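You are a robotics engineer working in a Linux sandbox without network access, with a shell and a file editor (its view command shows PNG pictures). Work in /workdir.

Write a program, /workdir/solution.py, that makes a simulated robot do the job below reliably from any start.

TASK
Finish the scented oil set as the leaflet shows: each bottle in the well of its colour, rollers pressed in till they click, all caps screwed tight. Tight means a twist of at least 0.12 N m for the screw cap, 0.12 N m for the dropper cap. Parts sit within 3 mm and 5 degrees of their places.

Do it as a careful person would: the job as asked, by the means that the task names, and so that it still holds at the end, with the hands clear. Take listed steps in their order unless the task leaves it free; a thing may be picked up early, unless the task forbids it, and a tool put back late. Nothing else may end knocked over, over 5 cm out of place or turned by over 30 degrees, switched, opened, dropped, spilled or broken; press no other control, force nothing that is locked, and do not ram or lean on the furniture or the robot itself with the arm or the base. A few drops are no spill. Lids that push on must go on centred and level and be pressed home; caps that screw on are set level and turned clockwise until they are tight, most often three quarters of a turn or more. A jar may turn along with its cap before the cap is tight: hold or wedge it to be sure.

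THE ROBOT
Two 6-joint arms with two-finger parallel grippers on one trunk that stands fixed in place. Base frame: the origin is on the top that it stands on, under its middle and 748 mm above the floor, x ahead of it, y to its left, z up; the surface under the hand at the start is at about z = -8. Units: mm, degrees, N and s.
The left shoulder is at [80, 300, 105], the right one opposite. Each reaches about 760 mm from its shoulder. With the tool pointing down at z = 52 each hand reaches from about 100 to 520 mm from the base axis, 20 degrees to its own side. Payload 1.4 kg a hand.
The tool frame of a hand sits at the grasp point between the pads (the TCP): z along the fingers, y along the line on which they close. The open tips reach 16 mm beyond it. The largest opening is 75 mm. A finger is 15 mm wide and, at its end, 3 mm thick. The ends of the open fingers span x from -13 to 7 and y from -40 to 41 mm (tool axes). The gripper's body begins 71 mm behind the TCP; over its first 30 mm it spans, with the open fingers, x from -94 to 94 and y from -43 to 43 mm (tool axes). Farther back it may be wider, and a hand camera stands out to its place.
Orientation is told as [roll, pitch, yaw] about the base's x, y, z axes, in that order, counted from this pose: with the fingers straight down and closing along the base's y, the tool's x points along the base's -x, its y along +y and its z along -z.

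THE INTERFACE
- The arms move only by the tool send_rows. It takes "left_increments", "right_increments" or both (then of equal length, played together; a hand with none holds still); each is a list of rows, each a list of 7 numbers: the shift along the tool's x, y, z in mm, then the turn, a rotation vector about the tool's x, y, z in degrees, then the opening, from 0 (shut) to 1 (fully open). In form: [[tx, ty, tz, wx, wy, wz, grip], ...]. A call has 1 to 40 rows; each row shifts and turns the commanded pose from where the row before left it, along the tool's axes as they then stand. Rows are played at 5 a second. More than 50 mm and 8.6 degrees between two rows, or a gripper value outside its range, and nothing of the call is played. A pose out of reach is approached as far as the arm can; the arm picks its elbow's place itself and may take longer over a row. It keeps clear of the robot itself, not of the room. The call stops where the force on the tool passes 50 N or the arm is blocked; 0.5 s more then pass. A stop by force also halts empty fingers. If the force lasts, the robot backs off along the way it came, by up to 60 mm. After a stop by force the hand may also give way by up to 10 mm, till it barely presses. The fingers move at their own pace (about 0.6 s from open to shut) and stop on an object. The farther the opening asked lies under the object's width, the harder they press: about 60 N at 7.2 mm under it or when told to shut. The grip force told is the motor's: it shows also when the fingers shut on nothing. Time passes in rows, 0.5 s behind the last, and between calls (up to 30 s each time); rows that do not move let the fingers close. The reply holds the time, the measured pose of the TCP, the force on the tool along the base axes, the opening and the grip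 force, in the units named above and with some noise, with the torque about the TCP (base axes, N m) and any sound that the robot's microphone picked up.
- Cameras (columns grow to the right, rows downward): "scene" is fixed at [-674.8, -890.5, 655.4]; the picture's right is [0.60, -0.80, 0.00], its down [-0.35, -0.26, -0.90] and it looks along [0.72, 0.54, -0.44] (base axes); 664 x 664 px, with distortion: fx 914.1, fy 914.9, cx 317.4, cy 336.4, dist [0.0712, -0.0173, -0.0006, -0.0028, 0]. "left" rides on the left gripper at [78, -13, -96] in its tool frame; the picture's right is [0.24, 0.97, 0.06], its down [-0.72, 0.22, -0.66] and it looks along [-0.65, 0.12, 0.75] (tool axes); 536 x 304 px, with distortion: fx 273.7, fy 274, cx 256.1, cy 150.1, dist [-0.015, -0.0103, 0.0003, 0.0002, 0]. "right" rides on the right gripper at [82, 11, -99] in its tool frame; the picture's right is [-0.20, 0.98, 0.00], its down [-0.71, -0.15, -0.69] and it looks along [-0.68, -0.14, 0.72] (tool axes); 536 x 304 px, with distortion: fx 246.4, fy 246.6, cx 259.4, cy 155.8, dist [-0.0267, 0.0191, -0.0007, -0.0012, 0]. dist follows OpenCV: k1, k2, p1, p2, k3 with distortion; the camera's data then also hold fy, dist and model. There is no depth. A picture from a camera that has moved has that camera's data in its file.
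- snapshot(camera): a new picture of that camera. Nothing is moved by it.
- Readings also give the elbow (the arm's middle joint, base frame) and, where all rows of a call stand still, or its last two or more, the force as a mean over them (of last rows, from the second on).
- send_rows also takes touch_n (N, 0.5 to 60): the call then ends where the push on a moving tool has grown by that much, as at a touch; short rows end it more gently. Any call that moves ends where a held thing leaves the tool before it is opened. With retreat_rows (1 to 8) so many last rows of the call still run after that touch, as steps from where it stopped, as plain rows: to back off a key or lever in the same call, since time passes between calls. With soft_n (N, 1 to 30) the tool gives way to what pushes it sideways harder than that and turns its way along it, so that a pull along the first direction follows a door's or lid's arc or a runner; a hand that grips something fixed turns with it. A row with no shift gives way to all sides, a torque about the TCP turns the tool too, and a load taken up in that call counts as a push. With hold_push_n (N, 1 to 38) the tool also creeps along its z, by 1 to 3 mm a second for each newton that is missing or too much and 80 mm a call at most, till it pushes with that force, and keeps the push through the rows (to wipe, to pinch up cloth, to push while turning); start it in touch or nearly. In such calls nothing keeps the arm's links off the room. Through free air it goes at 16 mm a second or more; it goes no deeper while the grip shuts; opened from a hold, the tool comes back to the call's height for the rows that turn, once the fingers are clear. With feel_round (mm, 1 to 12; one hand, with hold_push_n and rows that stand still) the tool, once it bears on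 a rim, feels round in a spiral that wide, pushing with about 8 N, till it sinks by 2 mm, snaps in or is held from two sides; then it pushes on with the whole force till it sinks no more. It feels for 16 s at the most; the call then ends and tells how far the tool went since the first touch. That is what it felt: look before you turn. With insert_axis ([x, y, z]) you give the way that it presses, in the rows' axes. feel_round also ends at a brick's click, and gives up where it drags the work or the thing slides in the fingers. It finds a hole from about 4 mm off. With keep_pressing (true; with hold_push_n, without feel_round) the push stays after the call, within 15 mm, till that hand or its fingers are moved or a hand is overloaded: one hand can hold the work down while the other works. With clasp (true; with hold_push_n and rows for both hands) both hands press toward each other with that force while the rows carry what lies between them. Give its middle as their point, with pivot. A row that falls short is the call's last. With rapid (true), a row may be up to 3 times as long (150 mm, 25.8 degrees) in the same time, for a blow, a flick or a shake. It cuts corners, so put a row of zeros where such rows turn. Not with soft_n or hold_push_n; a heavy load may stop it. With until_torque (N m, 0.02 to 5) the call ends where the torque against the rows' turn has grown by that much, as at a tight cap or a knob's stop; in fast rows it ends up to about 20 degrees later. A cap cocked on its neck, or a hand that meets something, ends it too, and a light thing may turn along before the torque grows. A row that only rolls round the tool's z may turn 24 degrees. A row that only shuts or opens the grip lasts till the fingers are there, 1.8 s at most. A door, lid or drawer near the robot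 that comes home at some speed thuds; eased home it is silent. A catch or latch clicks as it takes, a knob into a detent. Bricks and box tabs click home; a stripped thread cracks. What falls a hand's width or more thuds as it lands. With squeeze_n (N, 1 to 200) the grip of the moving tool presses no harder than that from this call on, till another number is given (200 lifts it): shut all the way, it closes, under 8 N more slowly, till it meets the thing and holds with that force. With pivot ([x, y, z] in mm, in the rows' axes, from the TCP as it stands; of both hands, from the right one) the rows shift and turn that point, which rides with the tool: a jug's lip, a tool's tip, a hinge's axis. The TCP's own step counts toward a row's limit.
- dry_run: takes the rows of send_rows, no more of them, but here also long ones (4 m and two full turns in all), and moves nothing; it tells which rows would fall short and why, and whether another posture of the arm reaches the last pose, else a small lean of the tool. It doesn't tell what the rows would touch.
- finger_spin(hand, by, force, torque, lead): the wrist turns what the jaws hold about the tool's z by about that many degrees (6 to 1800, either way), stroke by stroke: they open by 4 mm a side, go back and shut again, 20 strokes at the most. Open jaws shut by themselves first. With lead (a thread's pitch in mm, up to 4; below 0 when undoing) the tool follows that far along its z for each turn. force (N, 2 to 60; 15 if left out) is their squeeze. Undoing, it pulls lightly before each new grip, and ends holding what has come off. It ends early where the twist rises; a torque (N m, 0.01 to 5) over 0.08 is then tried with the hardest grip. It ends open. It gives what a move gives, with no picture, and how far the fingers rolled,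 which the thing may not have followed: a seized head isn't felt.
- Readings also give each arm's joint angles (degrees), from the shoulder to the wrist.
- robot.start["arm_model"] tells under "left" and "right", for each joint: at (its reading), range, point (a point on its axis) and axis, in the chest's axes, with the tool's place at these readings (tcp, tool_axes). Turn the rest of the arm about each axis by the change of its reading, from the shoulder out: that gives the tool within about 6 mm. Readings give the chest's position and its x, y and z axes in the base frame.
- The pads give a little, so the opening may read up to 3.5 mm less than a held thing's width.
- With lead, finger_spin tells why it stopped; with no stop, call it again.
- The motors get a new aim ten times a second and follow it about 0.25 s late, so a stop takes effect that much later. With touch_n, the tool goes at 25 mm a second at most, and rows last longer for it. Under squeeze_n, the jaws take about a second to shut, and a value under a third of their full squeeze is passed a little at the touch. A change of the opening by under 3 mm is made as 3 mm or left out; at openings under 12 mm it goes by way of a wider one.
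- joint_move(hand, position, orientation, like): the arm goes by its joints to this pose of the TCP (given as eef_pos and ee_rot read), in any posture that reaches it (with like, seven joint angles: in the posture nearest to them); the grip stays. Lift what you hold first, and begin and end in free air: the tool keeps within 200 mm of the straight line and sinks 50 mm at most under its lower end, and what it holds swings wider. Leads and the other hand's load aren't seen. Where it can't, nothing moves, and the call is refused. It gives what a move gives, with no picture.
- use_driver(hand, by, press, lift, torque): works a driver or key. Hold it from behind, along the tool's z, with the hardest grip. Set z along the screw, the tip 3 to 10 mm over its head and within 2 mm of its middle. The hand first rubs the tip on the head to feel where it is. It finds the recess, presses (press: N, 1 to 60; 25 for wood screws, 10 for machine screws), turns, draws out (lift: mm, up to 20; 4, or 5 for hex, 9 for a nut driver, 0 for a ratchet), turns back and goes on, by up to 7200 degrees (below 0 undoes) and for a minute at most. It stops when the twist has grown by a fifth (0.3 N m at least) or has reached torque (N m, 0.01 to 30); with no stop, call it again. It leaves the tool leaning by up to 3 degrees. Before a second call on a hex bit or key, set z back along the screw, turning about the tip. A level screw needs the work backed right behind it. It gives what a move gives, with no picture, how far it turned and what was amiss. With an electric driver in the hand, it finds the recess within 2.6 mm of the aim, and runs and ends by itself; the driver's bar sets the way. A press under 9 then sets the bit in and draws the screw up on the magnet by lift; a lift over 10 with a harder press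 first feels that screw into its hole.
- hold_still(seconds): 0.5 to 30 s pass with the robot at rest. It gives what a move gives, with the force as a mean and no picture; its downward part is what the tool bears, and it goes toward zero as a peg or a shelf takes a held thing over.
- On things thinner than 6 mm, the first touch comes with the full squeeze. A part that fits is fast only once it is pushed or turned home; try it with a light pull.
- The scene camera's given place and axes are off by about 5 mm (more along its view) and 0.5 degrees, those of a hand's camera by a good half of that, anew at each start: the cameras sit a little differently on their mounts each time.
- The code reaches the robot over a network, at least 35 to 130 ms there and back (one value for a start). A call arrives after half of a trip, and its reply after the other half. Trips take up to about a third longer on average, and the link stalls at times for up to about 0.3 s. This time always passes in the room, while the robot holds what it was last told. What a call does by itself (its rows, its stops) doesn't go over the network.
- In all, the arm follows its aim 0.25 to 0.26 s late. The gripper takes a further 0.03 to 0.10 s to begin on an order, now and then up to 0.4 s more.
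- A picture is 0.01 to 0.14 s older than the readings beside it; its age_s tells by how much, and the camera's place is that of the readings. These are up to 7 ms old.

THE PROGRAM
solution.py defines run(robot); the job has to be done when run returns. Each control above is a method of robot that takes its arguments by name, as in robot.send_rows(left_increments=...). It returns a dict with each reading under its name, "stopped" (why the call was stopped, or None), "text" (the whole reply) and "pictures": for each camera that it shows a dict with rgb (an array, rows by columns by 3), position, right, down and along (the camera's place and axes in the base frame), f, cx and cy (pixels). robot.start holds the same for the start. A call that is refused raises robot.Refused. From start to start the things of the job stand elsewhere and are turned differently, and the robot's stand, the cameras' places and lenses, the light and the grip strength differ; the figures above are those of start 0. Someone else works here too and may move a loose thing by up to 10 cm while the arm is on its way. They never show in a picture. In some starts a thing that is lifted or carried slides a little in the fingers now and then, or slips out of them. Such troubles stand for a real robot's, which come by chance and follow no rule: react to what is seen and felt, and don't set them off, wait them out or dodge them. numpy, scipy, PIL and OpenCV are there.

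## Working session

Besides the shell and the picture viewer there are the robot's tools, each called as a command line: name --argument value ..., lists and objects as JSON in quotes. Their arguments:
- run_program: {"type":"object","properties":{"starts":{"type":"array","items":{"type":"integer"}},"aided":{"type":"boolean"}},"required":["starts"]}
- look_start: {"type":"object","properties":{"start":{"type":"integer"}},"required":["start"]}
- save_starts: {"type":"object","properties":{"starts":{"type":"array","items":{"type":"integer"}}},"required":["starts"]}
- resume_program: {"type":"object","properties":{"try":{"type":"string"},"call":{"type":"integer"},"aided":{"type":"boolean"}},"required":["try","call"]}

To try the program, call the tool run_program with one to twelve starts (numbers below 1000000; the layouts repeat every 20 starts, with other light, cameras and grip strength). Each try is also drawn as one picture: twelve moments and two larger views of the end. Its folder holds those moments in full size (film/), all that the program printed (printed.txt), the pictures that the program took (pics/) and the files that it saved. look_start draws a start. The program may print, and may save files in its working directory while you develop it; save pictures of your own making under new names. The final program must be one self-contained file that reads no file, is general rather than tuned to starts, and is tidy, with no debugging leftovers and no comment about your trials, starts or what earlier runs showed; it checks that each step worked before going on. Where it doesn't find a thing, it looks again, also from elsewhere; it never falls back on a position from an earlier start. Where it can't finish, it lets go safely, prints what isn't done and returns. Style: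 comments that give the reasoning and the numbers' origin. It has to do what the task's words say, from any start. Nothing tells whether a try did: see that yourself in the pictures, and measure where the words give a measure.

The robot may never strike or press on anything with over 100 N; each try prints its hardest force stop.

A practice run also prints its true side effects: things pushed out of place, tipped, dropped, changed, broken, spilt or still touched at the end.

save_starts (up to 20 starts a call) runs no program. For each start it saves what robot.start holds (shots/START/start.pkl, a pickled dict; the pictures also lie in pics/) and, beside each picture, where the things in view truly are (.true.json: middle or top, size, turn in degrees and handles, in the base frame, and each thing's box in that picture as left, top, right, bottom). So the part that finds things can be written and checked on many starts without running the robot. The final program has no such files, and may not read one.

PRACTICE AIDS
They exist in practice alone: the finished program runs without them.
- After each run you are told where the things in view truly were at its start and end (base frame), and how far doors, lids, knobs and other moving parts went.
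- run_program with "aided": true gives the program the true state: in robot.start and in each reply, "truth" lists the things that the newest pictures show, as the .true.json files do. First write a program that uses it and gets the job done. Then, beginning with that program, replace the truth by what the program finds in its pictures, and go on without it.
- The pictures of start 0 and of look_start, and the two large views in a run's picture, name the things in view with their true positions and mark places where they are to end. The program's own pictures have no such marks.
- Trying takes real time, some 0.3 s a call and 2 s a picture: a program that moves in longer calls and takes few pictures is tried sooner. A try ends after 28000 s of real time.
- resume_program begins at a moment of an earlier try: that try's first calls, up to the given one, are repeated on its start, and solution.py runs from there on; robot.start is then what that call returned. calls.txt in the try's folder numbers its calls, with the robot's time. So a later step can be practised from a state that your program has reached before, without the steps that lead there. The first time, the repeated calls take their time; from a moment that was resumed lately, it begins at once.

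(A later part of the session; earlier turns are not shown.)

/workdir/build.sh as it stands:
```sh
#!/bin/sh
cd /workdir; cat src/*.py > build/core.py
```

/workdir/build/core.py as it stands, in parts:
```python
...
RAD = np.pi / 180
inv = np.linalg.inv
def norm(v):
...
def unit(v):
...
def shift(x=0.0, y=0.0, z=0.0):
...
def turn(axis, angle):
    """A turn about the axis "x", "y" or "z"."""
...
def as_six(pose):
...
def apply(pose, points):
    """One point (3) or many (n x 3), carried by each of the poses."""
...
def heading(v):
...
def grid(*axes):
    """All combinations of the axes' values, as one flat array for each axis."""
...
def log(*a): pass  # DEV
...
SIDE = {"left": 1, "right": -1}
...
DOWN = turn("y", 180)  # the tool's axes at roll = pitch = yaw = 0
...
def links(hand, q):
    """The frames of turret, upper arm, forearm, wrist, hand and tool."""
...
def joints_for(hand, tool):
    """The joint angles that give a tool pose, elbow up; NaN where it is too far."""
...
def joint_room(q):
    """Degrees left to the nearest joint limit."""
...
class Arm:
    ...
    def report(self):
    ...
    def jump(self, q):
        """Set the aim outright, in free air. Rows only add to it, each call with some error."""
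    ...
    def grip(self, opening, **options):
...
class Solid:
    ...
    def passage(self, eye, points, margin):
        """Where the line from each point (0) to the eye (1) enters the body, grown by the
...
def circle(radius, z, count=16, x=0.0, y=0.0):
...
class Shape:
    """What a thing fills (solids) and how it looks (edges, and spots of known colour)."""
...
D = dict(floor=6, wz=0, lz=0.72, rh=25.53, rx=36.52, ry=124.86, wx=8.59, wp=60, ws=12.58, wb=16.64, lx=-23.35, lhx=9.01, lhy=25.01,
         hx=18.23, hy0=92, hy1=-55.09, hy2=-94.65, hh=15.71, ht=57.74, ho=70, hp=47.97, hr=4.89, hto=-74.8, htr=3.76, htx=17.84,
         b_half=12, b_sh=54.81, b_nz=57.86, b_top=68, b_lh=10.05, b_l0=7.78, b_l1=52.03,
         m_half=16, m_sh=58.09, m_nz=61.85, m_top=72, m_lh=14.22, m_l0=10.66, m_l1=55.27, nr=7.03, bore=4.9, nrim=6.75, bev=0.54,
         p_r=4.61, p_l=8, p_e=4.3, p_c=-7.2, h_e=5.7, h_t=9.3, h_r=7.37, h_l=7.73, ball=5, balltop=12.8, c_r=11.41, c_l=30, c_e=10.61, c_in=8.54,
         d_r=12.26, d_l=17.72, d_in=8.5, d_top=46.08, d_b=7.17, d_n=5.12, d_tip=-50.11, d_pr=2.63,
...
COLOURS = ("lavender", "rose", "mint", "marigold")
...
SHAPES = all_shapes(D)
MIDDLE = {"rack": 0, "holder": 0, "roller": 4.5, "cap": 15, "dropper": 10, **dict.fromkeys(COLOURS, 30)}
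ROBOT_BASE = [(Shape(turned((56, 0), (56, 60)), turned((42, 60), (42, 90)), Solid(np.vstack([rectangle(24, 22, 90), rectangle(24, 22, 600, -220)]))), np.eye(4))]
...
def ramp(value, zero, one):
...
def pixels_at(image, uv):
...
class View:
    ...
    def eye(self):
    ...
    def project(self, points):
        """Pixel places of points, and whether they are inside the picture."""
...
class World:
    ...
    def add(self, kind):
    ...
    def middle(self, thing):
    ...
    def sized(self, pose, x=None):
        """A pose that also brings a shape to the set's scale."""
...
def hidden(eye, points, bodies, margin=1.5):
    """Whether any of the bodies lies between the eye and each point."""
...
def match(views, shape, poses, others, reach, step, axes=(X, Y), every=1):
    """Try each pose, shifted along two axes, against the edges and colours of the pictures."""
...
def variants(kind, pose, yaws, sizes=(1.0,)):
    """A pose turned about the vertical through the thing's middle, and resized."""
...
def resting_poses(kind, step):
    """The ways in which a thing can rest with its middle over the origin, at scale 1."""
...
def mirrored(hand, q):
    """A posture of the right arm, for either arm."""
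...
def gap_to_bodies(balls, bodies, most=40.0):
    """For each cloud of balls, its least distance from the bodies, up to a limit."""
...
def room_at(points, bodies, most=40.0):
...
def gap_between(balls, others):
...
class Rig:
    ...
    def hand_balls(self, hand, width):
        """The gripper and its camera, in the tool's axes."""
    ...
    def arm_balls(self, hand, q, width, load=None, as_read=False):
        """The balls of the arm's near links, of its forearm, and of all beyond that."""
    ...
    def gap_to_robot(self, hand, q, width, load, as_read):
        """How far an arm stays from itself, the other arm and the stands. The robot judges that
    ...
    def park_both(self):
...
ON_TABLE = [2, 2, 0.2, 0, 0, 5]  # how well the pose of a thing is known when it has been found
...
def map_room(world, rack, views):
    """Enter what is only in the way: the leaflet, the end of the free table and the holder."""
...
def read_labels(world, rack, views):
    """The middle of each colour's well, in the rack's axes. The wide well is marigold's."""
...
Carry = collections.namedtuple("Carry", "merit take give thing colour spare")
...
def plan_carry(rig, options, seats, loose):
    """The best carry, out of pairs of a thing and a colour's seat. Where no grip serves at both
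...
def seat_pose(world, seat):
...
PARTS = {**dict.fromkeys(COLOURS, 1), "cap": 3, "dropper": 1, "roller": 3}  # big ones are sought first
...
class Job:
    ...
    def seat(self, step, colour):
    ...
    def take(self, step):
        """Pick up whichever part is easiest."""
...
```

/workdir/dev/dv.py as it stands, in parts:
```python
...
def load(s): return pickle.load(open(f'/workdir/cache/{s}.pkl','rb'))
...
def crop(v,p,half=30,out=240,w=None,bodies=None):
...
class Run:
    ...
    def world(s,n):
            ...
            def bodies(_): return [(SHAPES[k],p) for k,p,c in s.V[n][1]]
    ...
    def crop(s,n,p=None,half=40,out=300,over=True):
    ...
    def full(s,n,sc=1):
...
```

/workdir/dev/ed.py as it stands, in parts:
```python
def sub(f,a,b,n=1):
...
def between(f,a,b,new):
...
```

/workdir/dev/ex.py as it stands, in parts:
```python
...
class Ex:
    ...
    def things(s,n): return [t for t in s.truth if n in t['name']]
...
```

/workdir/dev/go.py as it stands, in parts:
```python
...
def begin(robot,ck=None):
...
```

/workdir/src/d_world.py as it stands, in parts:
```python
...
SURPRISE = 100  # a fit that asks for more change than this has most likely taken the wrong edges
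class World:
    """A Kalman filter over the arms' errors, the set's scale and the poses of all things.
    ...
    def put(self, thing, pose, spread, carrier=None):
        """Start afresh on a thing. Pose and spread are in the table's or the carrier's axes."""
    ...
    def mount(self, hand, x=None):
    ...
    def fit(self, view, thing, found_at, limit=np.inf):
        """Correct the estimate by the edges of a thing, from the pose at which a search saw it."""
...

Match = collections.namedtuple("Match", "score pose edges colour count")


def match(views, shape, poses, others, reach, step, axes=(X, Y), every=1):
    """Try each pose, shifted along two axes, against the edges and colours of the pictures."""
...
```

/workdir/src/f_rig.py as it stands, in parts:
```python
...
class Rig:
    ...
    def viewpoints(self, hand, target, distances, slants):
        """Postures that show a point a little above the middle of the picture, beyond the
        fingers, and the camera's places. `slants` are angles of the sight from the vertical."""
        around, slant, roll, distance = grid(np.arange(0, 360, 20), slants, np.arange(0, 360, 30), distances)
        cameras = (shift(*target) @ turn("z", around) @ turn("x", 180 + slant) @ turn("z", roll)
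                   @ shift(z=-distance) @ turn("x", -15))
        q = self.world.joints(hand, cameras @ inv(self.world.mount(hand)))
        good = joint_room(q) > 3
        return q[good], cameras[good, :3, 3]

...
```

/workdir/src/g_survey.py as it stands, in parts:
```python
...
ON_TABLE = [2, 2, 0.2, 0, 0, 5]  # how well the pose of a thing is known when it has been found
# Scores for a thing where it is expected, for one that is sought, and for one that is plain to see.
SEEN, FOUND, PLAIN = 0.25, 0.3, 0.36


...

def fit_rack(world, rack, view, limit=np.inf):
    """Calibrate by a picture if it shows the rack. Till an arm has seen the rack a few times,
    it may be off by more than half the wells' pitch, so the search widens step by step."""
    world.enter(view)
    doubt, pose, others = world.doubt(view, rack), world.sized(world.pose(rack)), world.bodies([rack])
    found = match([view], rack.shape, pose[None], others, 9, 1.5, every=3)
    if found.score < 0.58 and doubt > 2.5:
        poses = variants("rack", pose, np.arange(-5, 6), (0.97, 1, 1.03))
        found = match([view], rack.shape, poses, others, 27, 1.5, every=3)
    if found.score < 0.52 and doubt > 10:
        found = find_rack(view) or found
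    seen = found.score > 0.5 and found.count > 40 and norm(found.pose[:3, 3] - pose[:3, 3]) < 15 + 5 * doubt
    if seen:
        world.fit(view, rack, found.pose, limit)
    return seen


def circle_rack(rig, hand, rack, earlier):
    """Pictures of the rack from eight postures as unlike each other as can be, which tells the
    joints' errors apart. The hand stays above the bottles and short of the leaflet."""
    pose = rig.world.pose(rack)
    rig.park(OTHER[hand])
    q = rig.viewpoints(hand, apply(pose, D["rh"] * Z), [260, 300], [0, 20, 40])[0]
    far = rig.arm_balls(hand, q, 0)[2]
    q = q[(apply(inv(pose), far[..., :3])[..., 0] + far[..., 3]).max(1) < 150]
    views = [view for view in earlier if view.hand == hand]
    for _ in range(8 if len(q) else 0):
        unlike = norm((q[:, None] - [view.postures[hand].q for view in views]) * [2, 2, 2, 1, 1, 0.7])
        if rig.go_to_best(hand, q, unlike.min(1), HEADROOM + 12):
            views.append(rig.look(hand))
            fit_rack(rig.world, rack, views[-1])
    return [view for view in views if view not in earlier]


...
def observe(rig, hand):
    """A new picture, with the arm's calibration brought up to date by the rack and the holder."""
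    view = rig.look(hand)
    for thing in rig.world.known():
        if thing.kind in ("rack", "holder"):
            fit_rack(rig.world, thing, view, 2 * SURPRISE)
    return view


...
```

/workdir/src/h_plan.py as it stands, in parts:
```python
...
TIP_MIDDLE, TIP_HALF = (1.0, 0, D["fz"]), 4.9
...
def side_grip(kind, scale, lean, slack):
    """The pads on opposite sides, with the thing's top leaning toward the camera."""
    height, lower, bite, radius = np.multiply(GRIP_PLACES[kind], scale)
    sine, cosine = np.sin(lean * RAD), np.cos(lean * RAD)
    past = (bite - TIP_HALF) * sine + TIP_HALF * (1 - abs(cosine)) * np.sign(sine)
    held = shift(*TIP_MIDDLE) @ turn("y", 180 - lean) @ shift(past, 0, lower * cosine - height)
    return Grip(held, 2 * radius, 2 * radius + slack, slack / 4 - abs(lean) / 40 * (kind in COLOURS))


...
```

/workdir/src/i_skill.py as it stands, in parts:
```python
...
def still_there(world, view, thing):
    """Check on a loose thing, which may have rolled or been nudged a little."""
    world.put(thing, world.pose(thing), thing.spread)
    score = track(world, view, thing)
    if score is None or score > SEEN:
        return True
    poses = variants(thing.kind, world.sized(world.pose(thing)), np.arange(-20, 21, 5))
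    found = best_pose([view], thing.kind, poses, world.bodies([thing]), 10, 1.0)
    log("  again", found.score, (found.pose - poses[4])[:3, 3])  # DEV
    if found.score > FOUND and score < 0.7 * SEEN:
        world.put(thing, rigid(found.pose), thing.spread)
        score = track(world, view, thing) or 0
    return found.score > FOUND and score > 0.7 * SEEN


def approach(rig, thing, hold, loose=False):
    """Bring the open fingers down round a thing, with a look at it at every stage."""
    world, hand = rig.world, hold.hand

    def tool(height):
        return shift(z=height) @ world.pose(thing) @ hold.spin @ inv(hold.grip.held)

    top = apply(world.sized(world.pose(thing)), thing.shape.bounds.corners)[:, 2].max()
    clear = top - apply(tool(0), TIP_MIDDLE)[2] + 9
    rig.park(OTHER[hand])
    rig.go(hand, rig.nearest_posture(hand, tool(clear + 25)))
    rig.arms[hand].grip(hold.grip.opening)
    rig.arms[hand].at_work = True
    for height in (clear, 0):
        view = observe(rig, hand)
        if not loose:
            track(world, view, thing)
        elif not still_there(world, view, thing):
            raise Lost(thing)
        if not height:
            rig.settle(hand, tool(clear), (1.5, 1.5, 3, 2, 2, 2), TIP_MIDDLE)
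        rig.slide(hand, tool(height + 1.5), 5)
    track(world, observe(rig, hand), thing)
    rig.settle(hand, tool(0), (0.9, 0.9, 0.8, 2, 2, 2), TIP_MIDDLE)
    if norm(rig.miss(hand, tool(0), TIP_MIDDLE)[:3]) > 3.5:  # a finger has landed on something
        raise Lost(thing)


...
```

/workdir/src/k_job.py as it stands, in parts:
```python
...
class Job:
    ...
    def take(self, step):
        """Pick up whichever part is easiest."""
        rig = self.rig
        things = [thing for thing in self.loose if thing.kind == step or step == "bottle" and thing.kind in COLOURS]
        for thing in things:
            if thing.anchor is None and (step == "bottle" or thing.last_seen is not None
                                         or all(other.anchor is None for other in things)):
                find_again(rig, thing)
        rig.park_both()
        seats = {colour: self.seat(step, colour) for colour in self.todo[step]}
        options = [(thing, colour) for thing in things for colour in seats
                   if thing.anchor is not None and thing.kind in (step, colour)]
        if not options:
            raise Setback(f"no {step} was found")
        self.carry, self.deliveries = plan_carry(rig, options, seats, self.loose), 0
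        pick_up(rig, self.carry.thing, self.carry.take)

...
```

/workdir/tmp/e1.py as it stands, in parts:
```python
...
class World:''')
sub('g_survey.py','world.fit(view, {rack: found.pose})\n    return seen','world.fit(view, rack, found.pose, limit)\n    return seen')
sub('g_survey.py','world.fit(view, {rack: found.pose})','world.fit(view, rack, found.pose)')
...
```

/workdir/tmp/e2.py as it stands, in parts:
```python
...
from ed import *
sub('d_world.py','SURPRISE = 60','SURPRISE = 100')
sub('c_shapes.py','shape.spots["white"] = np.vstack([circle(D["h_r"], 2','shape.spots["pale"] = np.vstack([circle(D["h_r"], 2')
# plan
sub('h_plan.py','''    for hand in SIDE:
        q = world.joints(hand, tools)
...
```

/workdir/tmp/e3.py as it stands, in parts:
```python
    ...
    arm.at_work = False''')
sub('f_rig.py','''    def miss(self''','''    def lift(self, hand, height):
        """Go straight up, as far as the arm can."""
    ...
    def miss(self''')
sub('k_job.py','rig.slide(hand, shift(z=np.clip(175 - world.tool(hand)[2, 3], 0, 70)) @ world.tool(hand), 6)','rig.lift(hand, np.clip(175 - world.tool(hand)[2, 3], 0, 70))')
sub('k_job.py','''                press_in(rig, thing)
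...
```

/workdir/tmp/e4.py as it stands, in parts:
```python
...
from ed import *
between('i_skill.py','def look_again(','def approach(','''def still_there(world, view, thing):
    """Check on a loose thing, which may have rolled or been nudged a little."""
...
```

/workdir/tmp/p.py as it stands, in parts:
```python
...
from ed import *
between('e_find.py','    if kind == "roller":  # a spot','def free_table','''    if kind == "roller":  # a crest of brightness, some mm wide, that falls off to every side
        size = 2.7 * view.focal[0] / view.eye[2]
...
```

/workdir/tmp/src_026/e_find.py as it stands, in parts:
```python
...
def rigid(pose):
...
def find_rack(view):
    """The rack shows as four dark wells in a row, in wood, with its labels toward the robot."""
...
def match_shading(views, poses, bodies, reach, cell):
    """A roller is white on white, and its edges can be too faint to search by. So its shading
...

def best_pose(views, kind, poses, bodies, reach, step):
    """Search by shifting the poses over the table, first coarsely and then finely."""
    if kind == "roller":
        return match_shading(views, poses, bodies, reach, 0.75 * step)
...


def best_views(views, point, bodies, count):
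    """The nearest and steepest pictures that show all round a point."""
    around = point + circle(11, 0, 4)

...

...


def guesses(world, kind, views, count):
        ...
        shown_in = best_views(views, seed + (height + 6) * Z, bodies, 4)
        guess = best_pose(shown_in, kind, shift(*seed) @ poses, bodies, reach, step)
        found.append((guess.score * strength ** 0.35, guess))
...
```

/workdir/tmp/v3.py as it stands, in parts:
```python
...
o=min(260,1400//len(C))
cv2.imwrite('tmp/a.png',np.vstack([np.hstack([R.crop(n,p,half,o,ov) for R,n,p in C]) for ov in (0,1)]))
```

```bash
cd /workdir && cat > tmp/r1.py <<'E'
import sys;sys.path[:0]=['/workdir/build','/workdir/dev']
from dv import *
S=pickle.load(open('cache/rollset.pkl','rb'))
def shaded(eye, points, pose):
    ground = eye + (points - eye) * eye[2] / (eye[2] - points[..., 2:])
    level, nearest = np.zeros((*points.shape[:-1],4)), np.zeros(points.shape[:-1])
    for radius, z in ((8.3, 5), (5, -4.5)):
        d = apply(pose, z * Z)-ground
        s=np.log(1 - 0.6 * np.minimum(radius ** 2 * d[...,2] / norm(d) ** 3, 1))*.85
        level+=s[...,None]*np.dstack([1+0*s,1.5*unit(d)[...,:2],0*s])
    for solid, paleness in zip(SHAPES["roller"].solids, (1, 1, 0.7)):
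        enters, leaves = solid.passage(apply(inv(pose), eye), apply(inv(pose), ground), 0)
        surface, n = leaves.min(-1), unit(solid.planes[:, :3] @ pose[:3, :3].T)
        front = surface > np.maximum(enters, nearest)
        faces=np.c_[np.log((paleness * (0.74 + 0.24 * n[:,2])+.1)/.95),.3*n[:,:2],.2+0*n[:,0]]
        level[front], nearest[front] = faces[leaves.argmin(-1)[front]], surface[front]
    return level
def ms(views, poses, bodies, reach, cell,lams):
    def detail(level, valid):
        both = np.dstack([level * valid[...,None], valid + 1e-6]).astype(np.float32)
        fine, coarse = (cv2.GaussianBlur(both, (0, 0), blur) for blur in (1.15, 5 / cell))
        return 0.2 * np.tanh(5 * (fine[..., :-1] / fine[..., -1:] - coarse[..., :-1] / coarse[..., -1:])) * valid[...,None]
    def sums(patch, weights): return cv2.matchTemplate(patch.astype(np.float32), weights.astype(np.float32), cv2.TM_CCORR)
    centre, border = apply(poses[0], MIDDLE["roller"] * Z), round(reach / cell)
    half = round(21 / cell) + border
    plane = centre + cell * np.moveaxis(np.mgrid[-half:half + 1, -half:half + 1, :1], 0, -1)[:, :, 0]
    inner, middles = (plane[cut:-cut, cut:-cut] for cut in (border, half - border))
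    b = np.zeros((len(poses), *middles.shape[:2],4));G=np.zeros((len(poses),4,4))
    for view in views:
        uv, free = view.project(plane)
        free[free] = ~hidden(view.eye, (plane + 7 * unit(plane - view.eye))[free], bodies + view.hands, 2.5)
        patch = detail(np.log(pixels_at(view.image, uv).min(2,keepdims=True)+.1), free)[...,0]
        window = ramp(norm(np.cross(inner - centre, unit(view.eye - centre))), 20, 14)
        energy = sums(patch ** 2 + 0.01 ** 2, window)
        for k,pose in enumerate(poses):
            e = detail(shaded(view.eye, inner, pose), np.ones_like(window))
            own=sums(0.85 + 0.15 * free, window * e[...,0] ** 2)
            b[k]+=np.dstack([sums(patch,window*e[...,j]) for j in range(4)])/np.sqrt(energy*own)[...,None]/len(views)
            g=np.einsum('abi,ab,abj->ij',e,window,e);G[k]+=g/g[0,0]/len(views)
    out=[]
    for lam in lams:
        c=np.einsum('kij,kabj->kabi',inv(G+np.diag([0,lam,lam,lam])),b);sc=np.sum(c*b,-1)*(c[...,0]>.5*norm(c[...,1:]))*(room_at(middles,bodies)>4)
        best=np.unravel_index(sc.argmax(),sc.shape);out.append((sc[best],shift(*middles[best[1:]]-centre)@poses[best[0]]))
    return out
if __name__=='__main__':
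  res=[]
  for i,(d,ns,V,B,p,T,s) in enumerate(S):
    if i%2!=int(sys.argv[1]) or len(V)<2 or p[2]>15: continue
    B=[(SHAPES[k],P) for k,P in B];poses=shift(*p[:2])@np.diag([s,s,s,1])@resting_poses('roller',15)
    r=ms(V[:3],poses,B,13,.9,(1e3,.1,.02))
    e=match(V[:3],SHAPES['roller'],variants('roller',r[1][1],np.arange(-10,11,5)),B,2.5,.5).score
    res.append((d,ns[0],T is not None,[x[0] for x in r]+[e],[(heading(x[1][:3,2])-T['yaw'])%360-180 if T else 0 for x in r]))
    for v in V: v.__dict__.pop('edge_maps',0);v.__dict__.pop('tints',0)
  pickle.dump(res,open(f'tmp/r1_{sys.argv[1]}.pkl','wb'))
E
export OMP_NUM_THREADS=1; time (python3 tmp/r1.py 0 & python3 tmp/r1.py 1; wait); cat > tmp/r2.py <<'E'
import pickle,numpy as np
np.set_printoptions(precision=2,suppress=True,linewidth=200)
R=sum((pickle.load(open(f'tmp/r1_{k}.pkl','rb')) for k in (0,1)),[]);t=np.array([r[2] for r in R]);s=np.array([r[3] for r in R]);y=np.abs([r[4] for r in R])
for k in range(s.shape[1]): print(k,np.sort(s[t,k])[:14],np.median(s[t,k]).round(2),'|',np.sort(s[~t,k])[-8:],(y[t,k]>20).sum() if k<y.shape[1] else '')
print([(r[0],r[1],np.round(r[3],2).tolist()[1::2],int(r[4][1])) for r in R if r[2] and (r[3][1]<.25 or abs(r[4][1])>20)])
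E
python3 tmp/r2.py
```

```text
0 [0.05 0.06 0.06 0.06 0.06 0.07 0.09 0.1  0.11 0.12 0.12 0.12 0.13 0.13] 0.31 | [0.2  0.21 0.22 0.22 0.22 0.23 0.23 0.23] 59
1 [0.08 0.09 0.11 0.13 0.14 0.16 0.17 0.2  0.21 0.22 0.23 0.24 0.27 0.29] 0.39 | [0.33 0.34 0.35 0.35 0.36 0.36 0.36 0.36] 60
2 [0.09 0.1  0.12 0.14 0.15 0.18 0.19 0.2  0.22 0.24 0.24 0.26 0.3  0.31] 0.41 | [0.35 0.36 0.37 0.38 0.38 0.38 0.38 0.38] 62
3 [0.08 0.08 0.08 0.08 0.1  0.11 0.12 0.12 0.15 0.19 0.2  0.21 0.21 0.21] 0.28 | [0.21 0.21 0.21 0.21 0.21 0.23 0.27 0.28] 
[('026_start0', 579, [0.3, 0.21], 146), ('026_start0', 869, [0.57, 0.38], 96), ('026_start0', 969, [0.33, 0.23], 86), ('026_start0', 1173, [0.3, 0.23], 131), ('026_start0', 1404, [0.39, 0.22], 71), ('026_start0', 1480, [0.34, 0.22], 86), ('026_start0', 1628, [0.32, 0.23], 131), ('026_start0', 2312, [0.24, 0.22], 161), ('026_start0', 2388, [0.32, 0.23], 86), ('026_start0', 2484, [0.32, 0.23], 86), ('026_start0', 2536, [0.3, 0.24], 161), ('026_start0', 2712, [0.27, 0.21], 71), ('026_start16', 575, [0.63, 0.38], -83), ('026_start16', 603, [0.39, 0.34], -88), ('026_start16', 798, [0.17, 0.12], -73), ('026_start16', 990, [0.11, 0.08], -13), ('026_start16', 1036, [0.08, 0.08], 88), ('026_start16', 1146, [0.16, 0.08], -133), ('026_start16', 1223, [0.13, 0.08], 33), ('026_start16', 1394, [0.52, 0.33], -81), ('026_start16', 1497, [0.7, 0.33], 82), ('028_start0', 622, [0.53, 0.32], 88), ('028_start1', 170, [0.42, 0.26], 87), ('028_start1', 645, [0.46, 0.31], 89), ('028_start16', 561, [0.62, 0.33], -90), ('028_start4', 196, [0.23, 0.26], 98), ('028_start4', 516, [0.63, 0.33], -91), ('028_start4', 1056, [0.36, 0.23], 73), ('028_start8', 996, [0.75, 0.43], 88), ('022_start0', 982, [0.66, 0.32], 91), ('026_start0', 653, [0.31, 0.23], 71), ('026_start0', 730, [0.31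, 0.21], 146), ('026_start0', 802, [0.32, 0.23], 86), ('026_start0', 899, [0.29, 0.23], 161), ('026_start0', 1125, [0.32, 0.19], 41), ('026_start0', 1243, [0.3, 0.25], 116), ('026_start0', 1350, [0.32, 0.22], 86), ('026_start0', 1588, [0.34, 0.22], 86), ('026_start0', 1702, [0.33, 0.2], 71), ('026_start0', 1805, [0.34, 0.21], 86), ('026_start0', 1853, [0.32, 0.24], 131), ('026_start0', 1925, [0.3, 0.21], 26), ('026_start0', 2019, [0.32, 0.21], 86), ('026_start0', 2063, [0.32, 0.25], 116), ('026_start0', 2139, [0.32, 0.21], 86), ('026_start0', 2245, [0.34, 0.24], 86), ('026_start0', 2606, [0.31, 0.25], 116), ('026_start0', 2744, [0.32, 0.21], 146), ('026_start0', 2820, [0.33, 0.24], 86), ('026_start16', 707, [0.09, 0.1], 119), ('026_start16', 886, [0.21, 0.15], -172), ('026_start16', 918, [0.14, 0.11], 158), ('026_start16', 998, [0.2, 0.12], 42), ('026_start5', 506, [0.67, 0.37], 90), ('027_start3', 220, [0.65, 0.31], 90), ('028_start0', 500, [0.69, 0.34], 90), ('028_start0', 672, [0.68, 0.39], 91), ('028_start1', 542, [0.71, 0.38], -89), ('028_start4', 186, [0.22, 0.28], 44), ('028_start4', 768, [0.53, 0.29], -105), ('028_start8', 687, [0.76, 0.39], 87)]
real	0m55.932s
user	1m42.050s
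sys	0m5.733s
```

```bash
cd /workdir && cat > tmp/r2.py <<'E'
import sys;sys.path[:0]=['/workdir/build','/workdir/dev']
from dv import *
S={(s[0],s[1][0]):s for s in pickle.load(open('cache/rollset.pkl','rb'))}
R=sum((pickle.load(open(f'tmp/r1_{k}.pkl','rb')) for k in (0,1)),[])
R=[r for r in R if not r[2] or (T:=S[r[:2]][5])['tilt']==90 and T['centre'][2]<12]
t=np.array([r[2] for r in R]);s=np.array([r[3] for r in R]);s=np.c_[s,np.sqrt(s[:,0]*s[:,3]),np.sqrt(s[:,1]*s[:,3])]
for k in range(s.shape[1]): print(k,np.sort(s[t,k])[:8],np.median(s[t,k]).round(2),'|',np.sort(s[~t,k])[[-40,-20,-10,-5,-2,-1]])
seen=set()
for i in np.argsort(-s[:,5]*~t)[:40]:
    k=(R[i][0],*(S[R[i][:2]][4][:2]/30).round())
    if k not in seen and len(seen)<7: seen.add(k);print(R[i][:2],S[R[i][:2]][4],s[i])
for i in np.argsort(s[:,5]+~t)[:5]: print('T',R[i][:2],s[i])
E
python3 tmp/r2.py
```

```text
0 [0.12 0.2  0.22 0.23 0.25 0.25 0.26 0.27] 0.45 | [0.12 0.16 0.2  0.22 0.23 0.23]
1 [0.22 0.23 0.29 0.3  0.3  0.32 0.35 0.35] 0.58 | [0.18 0.25 0.3  0.35 0.36 0.36]
2 [0.2  0.22 0.3  0.31 0.32 0.32 0.36 0.36] 0.61 | [0.19 0.27 0.32 0.38 0.38 0.38]
3 [0.23 0.24 0.24 0.24 0.25 0.25 0.26 0.26] 0.33 | [0.15 0.18 0.2  0.21 0.27 0.28]
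4 [0.18 0.24 0.24 0.24 0.25 0.26 0.26 0.26] 0.38 | [0.14 0.15 0.16 0.17 0.19 0.2 ]
5 [0.25 0.25 0.27 0.28 0.28 0.29 0.3  0.3 ] 0.44 | [0.17 0.18 0.19 0.2  0.22 0.23]
('026_start5', 547) [ 611. -540.    8.] [0.09 0.18 0.2  0.28 0.15 0.23]
('026_start0', 2396) [ 558. -552.    7.] [0.15 0.18 0.2  0.27 0.2  0.22]
('026_start5', 1723) [715. 491.   8.] [0.15 0.3  0.32 0.13 0.14 0.2 ]
('026_start5', 2161) [705. 295.   8.] [0.19 0.33 0.35 0.12 0.15 0.2 ]
('026_start0', 1372) [683. 326.   7.] [0.13 0.18 0.19 0.21 0.17 0.19]
('026_start0', 1490) [ 599. -692.    7.] [0.23 0.34 0.36 0.11 0.16 0.19]
('026_start5', 973) [ 662. -637.    8.] [0.1  0.26 0.27 0.14 0.11 0.19]
T ('028_start4', 196) [0.12 0.23 0.2  0.26 0.18 0.25]
T ('028_start4', 186) [0.2  0.22 0.22 0.28 0.24 0.25]
T ('022_start16', 178) [0.28 0.3  0.31 0.24 0.26 0.27]
T ('028_start4', 1142) [0.23 0.3  0.32 0.25 0.24 0.28]
T ('028_start4', 1074) [0.22 0.29 0.3  0.27 0.24 0.28]
```

```bash
cd /workdir && cat > tmp/e5.py <<'E'
import sys;sys.path[:0]=['/workdir/dev']
from ed import *
between('e_find.py','def best_pose(','def best_views(','''def best_pose(views, kind, poses, bodies, reach, step, close=True):
    """Search by shifting the poses over the table, first coarsely and then finely."""
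    if kind != "roller":
        rough = match(views, SHAPES[kind], poses, bodies, reach, step, every=3)
        return match(views, SHAPES[kind], variants(kind, rough.pose, np.arange(-8, 9, 2)), bodies, 3, 0.6)
    rough = match_shading(views, poses, bodies, reach, 0.75 * step)
    if not close:
        return rough
    fine = match(views, SHAPES[kind], variants(kind, rough.pose, np.arange(-9, 10, 3)), bodies, 3, 0.6)
    both = 1.45 * np.sqrt(rough.score * fine.score)  # scaled to score as other things do
    return (fine if fine.score > SEEN else rough)._replace(score=both)


''')
sub('e_find.py','shift(*seed) @ poses, bodies, reach, step)','shift(*seed) @ poses, bodies, reach, step, close=False)')
sub('g_survey.py','''# Scores for a thing where it is expected, for one that is sought, and for one that is plain to see.
SEEN, FOUND, PLAIN = 0.25, 0.3, 0.36
''','')
sub('d_world.py','''"score pose edges colour count")
''','''"score pose edges colour count")
# Scores for a thing where it is expected, for one that is sought, and for one that is plain to see.
SEEN, FOUND, PLAIN = 0.25, 0.3, 0.36
''')
sub('g_survey.py','def fit_rack(world, rack, view, limit=np.inf):','def fit_rack(world, rack, view, calibrated=False):')
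between('g_survey.py','''    if found.score < 0.58 and''','''def circle_rack''','''    if found.score < 0.58 and doubt > 2.5 and not calibrated:
        poses = variants("rack", pose, np.arange(-5, 6), (0.97, 1, 1.03))
        found = match([view], rack.shape, poses, others, 27, 1.5, every=3)
        if found.score < 0.52 and doubt > 10:
            found = find_rack(view) or found
    if (found.score > (PLAIN if calibrated else 0.5) and found.count > 40
            and norm(found.pose[:3, 3] - pose[:3, 3]) < 15 + 5 * doubt):
        world.fit(view, rack, found.pose, SURPRISE if calibrated else np.inf)


''')
sub('g_survey.py','view, 2 * SURPRISE)','view, calibrated=True)')
between('i_skill.py','''    if found.score > FOUND and score < 0.7''','''def approach''','''    if found.score > FOUND:
        world.put(thing, rigid(found.pose), thing.spread)
    return found.score > SEEN


''')
sub('f_rig.py','''        """Postures that show a point a little above the middle of the picture, beyond the
        fingers, and the camera's places. `slants` are angles of the sight from the vertical."""
''','''        """Postures that show a point 11 degrees beyond the fingertips, and the camera's places.
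        `slants` are angles of the sight from the vertical."""
        tips = apply(inv(self.world.mount(hand)), D["fz"] * Z)
''')
sub('f_rig.py','turn("x", -15))','turn("x", heading(tips[::-1]) - 11))')
sub('h_plan.py','''    held = shift(*TIP_MIDDLE) @ turn("y", 180 - lean)''','''    if kind == "roller" and 46 < lean < 80:  # else the fingers' slanted edges would bear on the neck
        height += 11 * np.tan((lean - 46) * RAD)
    held = shift(*TIP_MIDDLE) @ turn("y", 180 - lean)''')
sub('k_job.py','''        for thing in things:
            if thing.anchor is None and''','''        for thing in sorted(things, key=lambda thing: thing.last_seen is None):
            if thing.anchor is None and''')
E
python3 tmp/e5.py; ./build.sh; cat dev/plansim.py | head -30; python3 - <<'E'
import sys;sys.path[:0]=['/workdir/build','/workdir/dev']
from dv import *
for n in ('3','t3','c3'):
    o=load(n);print(n,type(o),[type(x).__name__ for x in o] if isinstance(o,(list,tuple)) else getattr(o,'shape',0))
print(load('3')[-1][:2] if isinstance(load('3')[-1],list) else '')
import pickle,glob
o=[]
for f in sorted(glob.glob('shots/*/start.pkl')):
    s=pickle.load(open(f,'rb'));w=World(s)
    for h in SIDE:
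        t=apply(inv(w.mount(h)),D['fz']*Z);p=s['pictures'][h];o.append((heading(t[::-1]),np.arctan2(t[0],t[2])/RAD,-np.arctan(p['cy']/p['f'])/RAD))
o=np.array(o);print(o.min(0),o.max(0),(o[:,0]-o[:,2]).min())
E
```

```text
import sys;sys.path[:0]=['/workdir/build','/workdir/dev']
from dv import *
class Fake:
    Refused=KeyError
    def __init__(s,st): s.start=st
def mk(s):
    c=load(s);job=Job(Fake(c['start']));w=job.world=job.rig.world=c['w']
    for h,a in job.rig.arms.items(): a.q=mirrored(h,[-40,-25,110,70,90,0]);a.width=25;a.listener=w.set_posture;a.report()
    return c,job
if __name__=='__main__':
    c,job=mk(0);w=job.world;print([t.kind for t in w.things],len(w.fixtures),w.table.max(),c.keys(),c['truth'][0],c['holder'])
3 <class 'dict'> 0
t3 <class 'dict'> 0
c3 <class 'list'> ['list', 'list', 'list', 'list', 'list', 'list', 'list', 'list', 'list', 'list']Traceback (most recent call last):
  File "<stdin>", line 5, in <module>
KeyError: -1
```

```bash
cd /workdir && python3 - <<'E'
import sys;sys.path[:0]=['/workdir/build','/workdir/dev']
from dv import *
for n in ('3','t3'):
    o=load(n);print(n,{k:type(v).__name__ for k,v in o.items()})
c=load('3');print([t.kind for t in c['w'].things],c['truth'][0],c['holder'].__class__,c['w'].__dict__.keys())
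import pickle,glob
o=[]
for f in sorted(glob.glob('shots/*/start.pkl')):
    s=pickle.load(open(f,'rb'));w=World(s)
    for h in SIDE:
        t=apply(inv(w.mount(h)),D['fz']*Z);p=s['pictures'][h];o.append((heading(t[::-1]),np.arctan2(t[0],t[2])/RAD,-np.arctan(p['cy']/p['f'])/RAD))
o=np.array(o);print(o.min(0),o.max(0),(o[:,0]-o[:,2]).min())
E
```

```text
3 {'start': 'dict', 'w': 'World', 'fingers': 'list', 'views': 'list', 'close': 'list', 'truth': 'list', 'holder': 'ndarray'}
t3 {'start': 'dict', 'w': 'World', 'fingers': 'list', 'views': 'list', 'close': 'list', 'truth': 'list', 'holder': 'ndarray'}
['rack'] {'name': 'lavender oil bottle', 'centre': [404.0, 75.0, 30.0], 'size': [23.0, 23.0, 66.0], 'yaw': -34.0, 'tilt': 0, 'foot_top_z': [-3.0, 63.0], 'kind': 'lavender'} <class 'numpy.ndarray'> dict_keys(['x', 'cov', 'scale_slot', 'slots', 'usual', 'first_doubt', 'mounts', 'postures', 'things', 'fixtures', 'last', 'surprise'])
[-11.71  -6.   -36.35] [  1.6    6.12 -26.48] 19.030147449574716
```

```bash
cd /workdir && sed -i 's/show a point 11 degrees/show a point 10 degrees/; s/heading(tips\[::-1\]) - 11/heading(tips[::-1]) - 10/' src/f_rig.py && ./build.sh && cat > dev/plansim.py <<'E'
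import sys;sys.path[:0]=['/workdir/build','/workdir/dev']
from dv import *
import core
class Fake:
    Refused=KeyError
    def __init__(s,st): s.start=st
def prepare(s):
    c=load(s);w=c['w'];V=c['views']+c['close'];w.fixtures=list(ROBOT_BASE);rack=w.things[0];rack.shape=SHAPES['rack'];rack.last_seen=None;rack.spread=ON_TABLE
    map_room(w,rack,V);wells=read_labels(w,rack,V);done=[]
    for t in sorted(c['truth'],key=lambda t:t['kind']=='roller'):
        k=t['kind']
        if k not in PARTS or any(k==a and norm(np.subtract(b,t['centre']))<8 for a,b in done) or sum(a==k for a,b in done)>=PARTS[k]: continue
        done.append((k,t['centre']));p=np.array(t['centre'])*[1,1,0]-[4,0,0];P=shift(*p)@w.sized(np.eye(4))@resting_poses(k,10)
        if room_at(p+8*Z,[(rack.shape,w.sized(w.pose(rack)))])<5 and t['foot_top_z'][0]>min(x['foot_top_z'][0] for x in c['truth'])+3: print(s,'raised',k);continue
        f=best_pose(best_views(V,p+14*Z,w.bodies(),4),k,P,w.bodies(),10,1.4,False);w.put(w.add(k),rigid(f.pose),ON_TABLE)
    st={k:v for k,v in c['start'].items()};pickle.dump((st,w,wells),open(f'/workdir/cache/p{s}.pkl','wb'))
def mk(s):
    st,w,wells=load(f'p{s}');job=Job(Fake(st));job.world=job.rig.world=w;w.fixtures[:3]=ROBOT_BASE
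    for h,a in job.rig.arms.items(): a.q=mirrored(h,[-40,-25,110,70,90,0]);a.width=25;a.listener=w.set_posture;a.report()
    job.rack,job.wells=w.things[0],wells;job.loose=[t for t in w.things if t.kind in PARTS];job.bottles={t.kind:t for t in job.loose}
    return job
def sim(s):
    job=mk(s);w=job.world;o=[];t0=time.time()
    for step,cols in job.todo.items():
        for _ in range(10):
            if not cols: break
            seats={c:job.seat(step,c) for c in cols};opt=[(t,c) for t in job.loose for c in cols if t.kind in(step,c) and (step=='bottle')==(t.kind in COLOURS)]
            if not opt: o.append('none '+step);break
            try: p=plan_carry(job.rig,opt,seats,job.loose)
            except NoWay:
                o.append(f'!!{step}{w.middle(opt[0][0])[:2].round()}');p=Carry(99,0,0,*opt[0],None)
            if p.merit<7: o.append(f'{p.thing.kind[:3]}{w.middle(p.thing)[:2].round()}>{(p.colour or "spare")[:3]} m{p.merit:.0f}({p.take.merit:.0f},{p.give.merit:.0f})')
            w.put(p.thing,seat_pose(w,seats[p.colour]) if p.colour else p.spare,ON_TABLE)
            if p.colour: cols.remove(p.colour);job.loose.remove(p.thing)
    print(s,*o,f'{time.time()-t0:.0f}s',flush=True)
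if __name__=='__main__':
    for s in eval(sys.argv[2]): globals()[sys.argv[1]](s)
E
export OMP_NUM_THREADS=1; time (python3 dev/plansim.py prepare "range(0,20,2)" & python3 dev/plansim.py prepare "range(1,20,2)"; wait) 2>&1 | tail -5;  time (python3 dev/plansim.py sim "range(0,20,2)" & python3 dev/plansim.py sim "range(1,20,2)"; wait) 2>&1 | sed -E 's/\. +/,/g; s/\.\]/]/g; s/\[ +/[/g' | tail -22 | cut -c1-200
```

```text
6 raised roller
12 raised roller
1 rol[386,-259]>spa m2(1,6) !!cap[22,-172] 40s
0 rol[182,-249]>spa m7(5,6) rol[212,-377]>spa m4(4,6) 57s
3 24s
2 lav[320,555]>spa m7(5,6) 26s
5 cap[135,-208]>min m3(1,3) 46s
4 44s
7 !!bottle[64,419] 34s
6 none roller !!dropper[226,-186] 37s
9 !!roller[348,-85] !!roller[390,86] !!dropper[374,-300] 29s
8 28s
10 27s
11 rol[372,-146]>spa m5(4,6) 49s
13 rol[286,8]>spa m4(2,6) 47s
15 30s
12 mar[330,434]>spa m-22(6,5) lav[438,556]>spa m-22(6,5) lav[410,450]>spa m-22(6,6) lav[200,540]>spa m-22(6,6) lav[410,390]>spa m-22(6,6) lav[410,390]>spa m-22(6,6) lav[410,390]>spa m-22(6,6) lav[230,
17 27s
14 !!dropper[227,-283] 41s
19 35s
16 24s
18 rol[19,-144]>spa m4(1,6) 43s
real	1m39.713s
user	3m7.199s
sys	0m4.407s

real	6m48.968s
user	12m4.081s
sys	0m29.934s
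```

```bash
cd /workdir && cat > tmp/p1.py <<'E'
import sys;sys.path[:0]=['/workdir/dev']
from plansim import *
C=[]
for s,ps in eval(sys.argv[1]).items():
    c=load(s);job=mk(s);w=job.world;V=c['views']+c['close']
    for p in ps:
        p=np.array([*p,10.]);v=best_views(V,p+10*Z,[],1)[0];im=crop(v,p,70,340,w);cv2.putText(im,f'{s} {p[:2]}',(3,14),0,.45,(0,255,255));C.append(im)
C+=[0*im]*(-len(C)%4)
cv2.imwrite('tmp/a.png',np.vstack([np.hstack(C[i:i+4]) for i in range(0,len(C),4)]))
E
python3 tmp/p1.py "{1:[(22,-172),(386,-259)],7:[(64,419)],6:[(226,-186)],9:[(348,-85),(390,86),(374,-300)],14:[(227,-283)]}"
```

```text
(no output)
```

View /workdir/tmp/a.png

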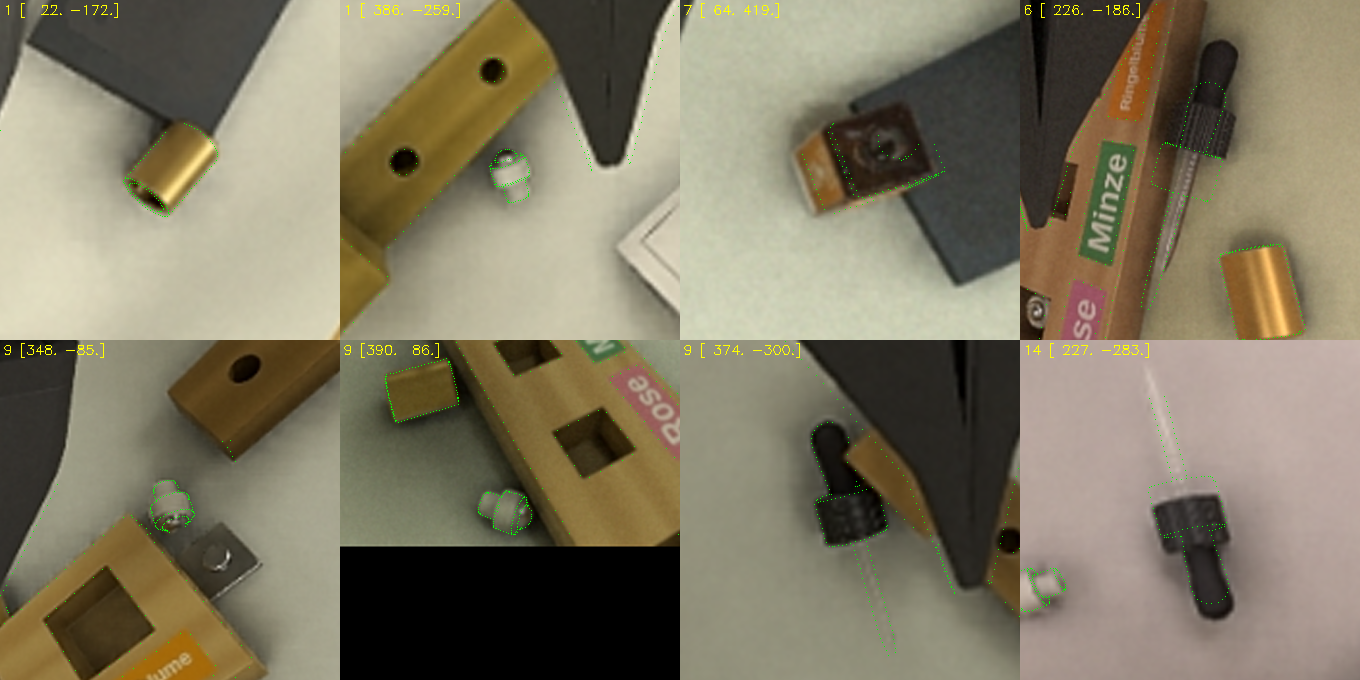

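```bash
cd /workdir && cat > solution.py <<'E'
import sys;sys.path[:0]=['/workdir/build','/workdir/dev']
from go import *
def run(robot):
    r,job=begin(robot,'/workdir/runs/028_start1/ck1059.pkl');rig=job.rig;rg=np.random.default_rng(1);out=[];t0=time.time()
    rig.park_both()
    for h in SIDE: rig.arms[h].grip(33);rig.arms[h].jump(mirrored(h,[-40,-25,110,70,90,0]))
    while len(out)<900 and time.time()-t0<420:
        h='right' if len(out)%4 else 'left'
        p=np.array([rg.uniform(-30,190),rg.uniform(-480,-60),0]);T=shift(*p)@turn('z',rg.uniform(0,360))@turn('y',abs(rg.normal(0,22)))@turn('z',rg.uniform(0,360))@DOWN@shift(z=-16)
        zs=np.arange(180,-9,-8.);TT=shift(z=zs)@T;q=joints_for(h,TT);ok=joint_room(q)>0
        if not ok[-12:].all(): continue
        k=max([0,*(np.nonzero(~ok)[0]+1)]);q,TT=q[k:],TT[k:]
        g=rig.gap_to_robot(h,q,33,None,True)
        if g[0]<5 or g[-1]>8: continue
        a=rig.arms[h].aim;hi=np.r_[q[0,0],-15,105,q[0,3:]]
        path=links(h,np.vstack([np.linspace(a,hi,9),np.linspace(hi,q[0],6)[1:-1],q]))[-1]
        rows=[[*s,33/75] for s in as_six(inv(path[:-1])@path[1:]).tolist()]
        try: x=robot.dry_run(**{h+'_increments':rows})
        except robot.Refused as e: print(e);continue
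        out.append((h,q,x['text']))
    pickle.dump(out,open('/workdir/cache/guard.pkl','wb'));print(len(out));print(*[o[2][:330] for o in out[:3]],sep='\n')
E
```

```text
(no output)
```

resume_program --try "028_start1" --call 1059 --aided true

```text
start 1: the program ran to its end; ended at 1686 s after 904 calls; force stops 0; side effects: none; picture: runs/029_start1/film.png
truly, at the start (base frame, mm): lavender oil bottle middle [395.0, 20.0, 26.0], turned -30.0 degrees; rose oil bottle middle [107.0, 36.0, 26.0], turned -64.0 degrees; mint oil bottle middle [203.0, 186.0, 26.0], turned 46.0 degrees; marigold oil bottle middle [219.0, 346.0, 28.0], turned 151.0 degrees; roller insert middle [298.0, -158.0, -1.0], turned 56.0 degrees; screw cap middle [25.0, -172.0, 3.0], turned -101.0 degrees; roller insert middle [153.0, 35.0, -1.0], turned 47.0 degrees; screw cap middle [270.0, -230.0, 3.0], turned -120.0 degrees; roller insert middle [390.0, -262.0, -1.0], turned -117.0 degrees; screw cap middle [403.0, -79.0, 3.0], turned 57.0 degrees; dropper cap middle [204.0, -115.0, 4.0], turned -150.0 degrees; mint jar middle [650.0, -415.0, 62.0], turned -107.0 degrees; leaflet middle [581.0, -50.0, 133.0], turned -98.0 degrees; camomile jar middle [681.0, 474.0, 62.0], turned -30.0 degrees; lavender jar middle [676.0, -553.0, 54.0], turned -94.0 degrees
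truly, at the end (base frame, mm): lavender oil bottle middle [319.0, 106.0, 32.0], turned -4.0 degrees; rose oil bottle middle [317.0, 45.0, 32.0], turned -3.0 degrees; mint oil bottle middle [314.0, -17.0, 32.0], turned 175.0 degrees; marigold oil bottle middle [311.0, -79.0, 34.0], turned -2.0 degrees; screw cap middle [25.0, -172.0, 3.0], turned -101.0 degrees; screw cap middle [314.0, -17.0, 71.0], turned -10.0 degrees; roller insert middle [317.0, 45.0, 70.0], turned 152.0 degrees; screw cap middle [319.0, 106.0, 71.0], turned -56.0 degrees; dropper cap middle [204.0, -115.0, 4.0], turned -150.0 degrees; mint jar middle [650.0, -415.0, 62.0], turned -107.0 degrees
900
left hand would fall short: row 32, 33, 34, 35, 36 (row 32: the arm would meet the robot's body; short by 10.0 mm and 0.0 degrees; no clear posture reaches the last pose from here; it does with the tool turned by [-15.0, 25.0, -6.0] degrees about the base axes)
every row is in reach
every row is in reach
```

```bash
cd /workdir && cat > tmp/q1.py <<'E'
import sys,re;sys.path[:0]=['/workdir/dev']
from plansim import *
rig=mk(1).rig;G=load('guard');rows=[]
names=['post1','post2','post3','plate','motor','turret','upper','other']
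def feats(h,q):
    near,fore,far=rig.arm_balls(h,q,33,None,True);o=OTHER[h];th=np.vstack(rig.arm_balls(o,rig.arms[o].q,33,None,True))
    f=[np.min([gap_to_bodies(far,[(Shape(sh.solids[k]),P)],80) for sh,P in B],0) for B,ks in((ROBOT_BASE[:1],(0,1,2)),(ROBOT_BASE[1:],(0,1))) for k in ks]
    return np.array(f+[gap_between(far,near[:,:1]),gap_between(far,near[:,1:]),gap_between(np.concatenate([near,fore,far],1),th)]).T
if __name__=='__main__':
  OK=[];BAD=[];why=collections.Counter()
  for h,q,t in G:
    m=re.search(r'\(row (\d+): ([^;]*)',t);k=int(m[1])-13 if m else len(q);why[m and m[2]]+=1
    if k<1 or m and 'body' not in m[2]: continue
    OK.append((h,q[k-1]))
    if m: BAD.append((h,q[k]))
  print(why,len(OK),len(BAD));pickle.dump((OK,BAD),open('cache/guard2.pkl','wb'))
  F,B=(np.array([feats(h,q[None])[0] for h,q in L]) for L in (OK,BAD))
  lo=np.percentile(F,2,axis=0);own=(B-lo).argmin(1)
  for k,n in enumerate(names): print(n,'ok',np.percentile(F[:,k],[0,2,10,30]).round(),'bad',(own==k).sum(),np.percentile(B[own==k,k],[10,50,90,100]).round() if (own==k).any() else '')
E
python3 tmp/q1.py
```

```text
Counter({None: 547, "the arm would meet the robot's body": 352, 'the arm would meet the other arm': 1}) 878 331
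post1 ok [-21.  -9.   4.  26.] bad 9 [-20.  -9.  -5.  -1.]
post2 ok [-26. -10.   1.  21.] bad 29 [-19. -10.  -5.  -1.]
post3 ok [-21. -12.   1.  23.] bad 34 [-21. -12.  -4.   1.]
plate ok [-8. -1.  8. 19.] bad 80 [ 0.  9. 20. 37.]
motor ok [-18.  -6.   3.  17.] bad 47 [-12.   2.  18.  23.]
turret ok [-34. -26. -16.  -2.] bad 98 [-29. -19.  -1.   7.]
upper ok [-29. -18.   0.  23.] bad 31 [-27. -20.   7.  18.]
other ok [  8.  31.  67. 204.] bad 3 [25. 37. 53. 57.]
```

```bash
cd /workdir && cat > tmp/q2.py <<'E'
import sys,re;sys.path[:0]=['/workdir/dev','/workdir/tmp']
from q1 import *
OK,BAD=load('guard2')
P=np.stack(grid(np.arange(16,104.1,2),np.arange(-414,-185.9,2),[0,5,10,15]),1)
pts=np.vstack([(p:=apply(inv(links(h,q)[-1]),P))[(np.abs(p[:,1])<75)&(np.abs(p[:,0]+25)<75)] for h,q in OK])
C=[]
for z in (26,20,14,8,0,-10,-22,-36):
    im=np.full((300,300,3),255,np.uint8);p=pts[np.abs(pts[:,2]-z)<2]
    for s in (1,-1): im[((p[:,0]+100)*2).astype(int),((s*p[:,1]+75)*2).astype(int)]=90
    for b in rig.hand_balls('right',33):
        if abs(b[2]-z)<b[3]+1.5: cv2.circle(im,(int((b[1]+75)*2),int((b[0]+100)*2)),int(2*b[3]),(0,0,255))
    cv2.putText(im,f'z={z}',(3,14),0,.5,(255,0,0));cv2.drawMarker(im,(150,200),(255,0,0),0,8);im[:,-1]=0;im[-1]=0;C.append(im)
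cv2.imwrite('tmp/a.png',np.vstack([np.hstack(C[:4]),np.hstack(C[4:])]))
E
python3 tmp/q2.py
```

```text
(no output)
```

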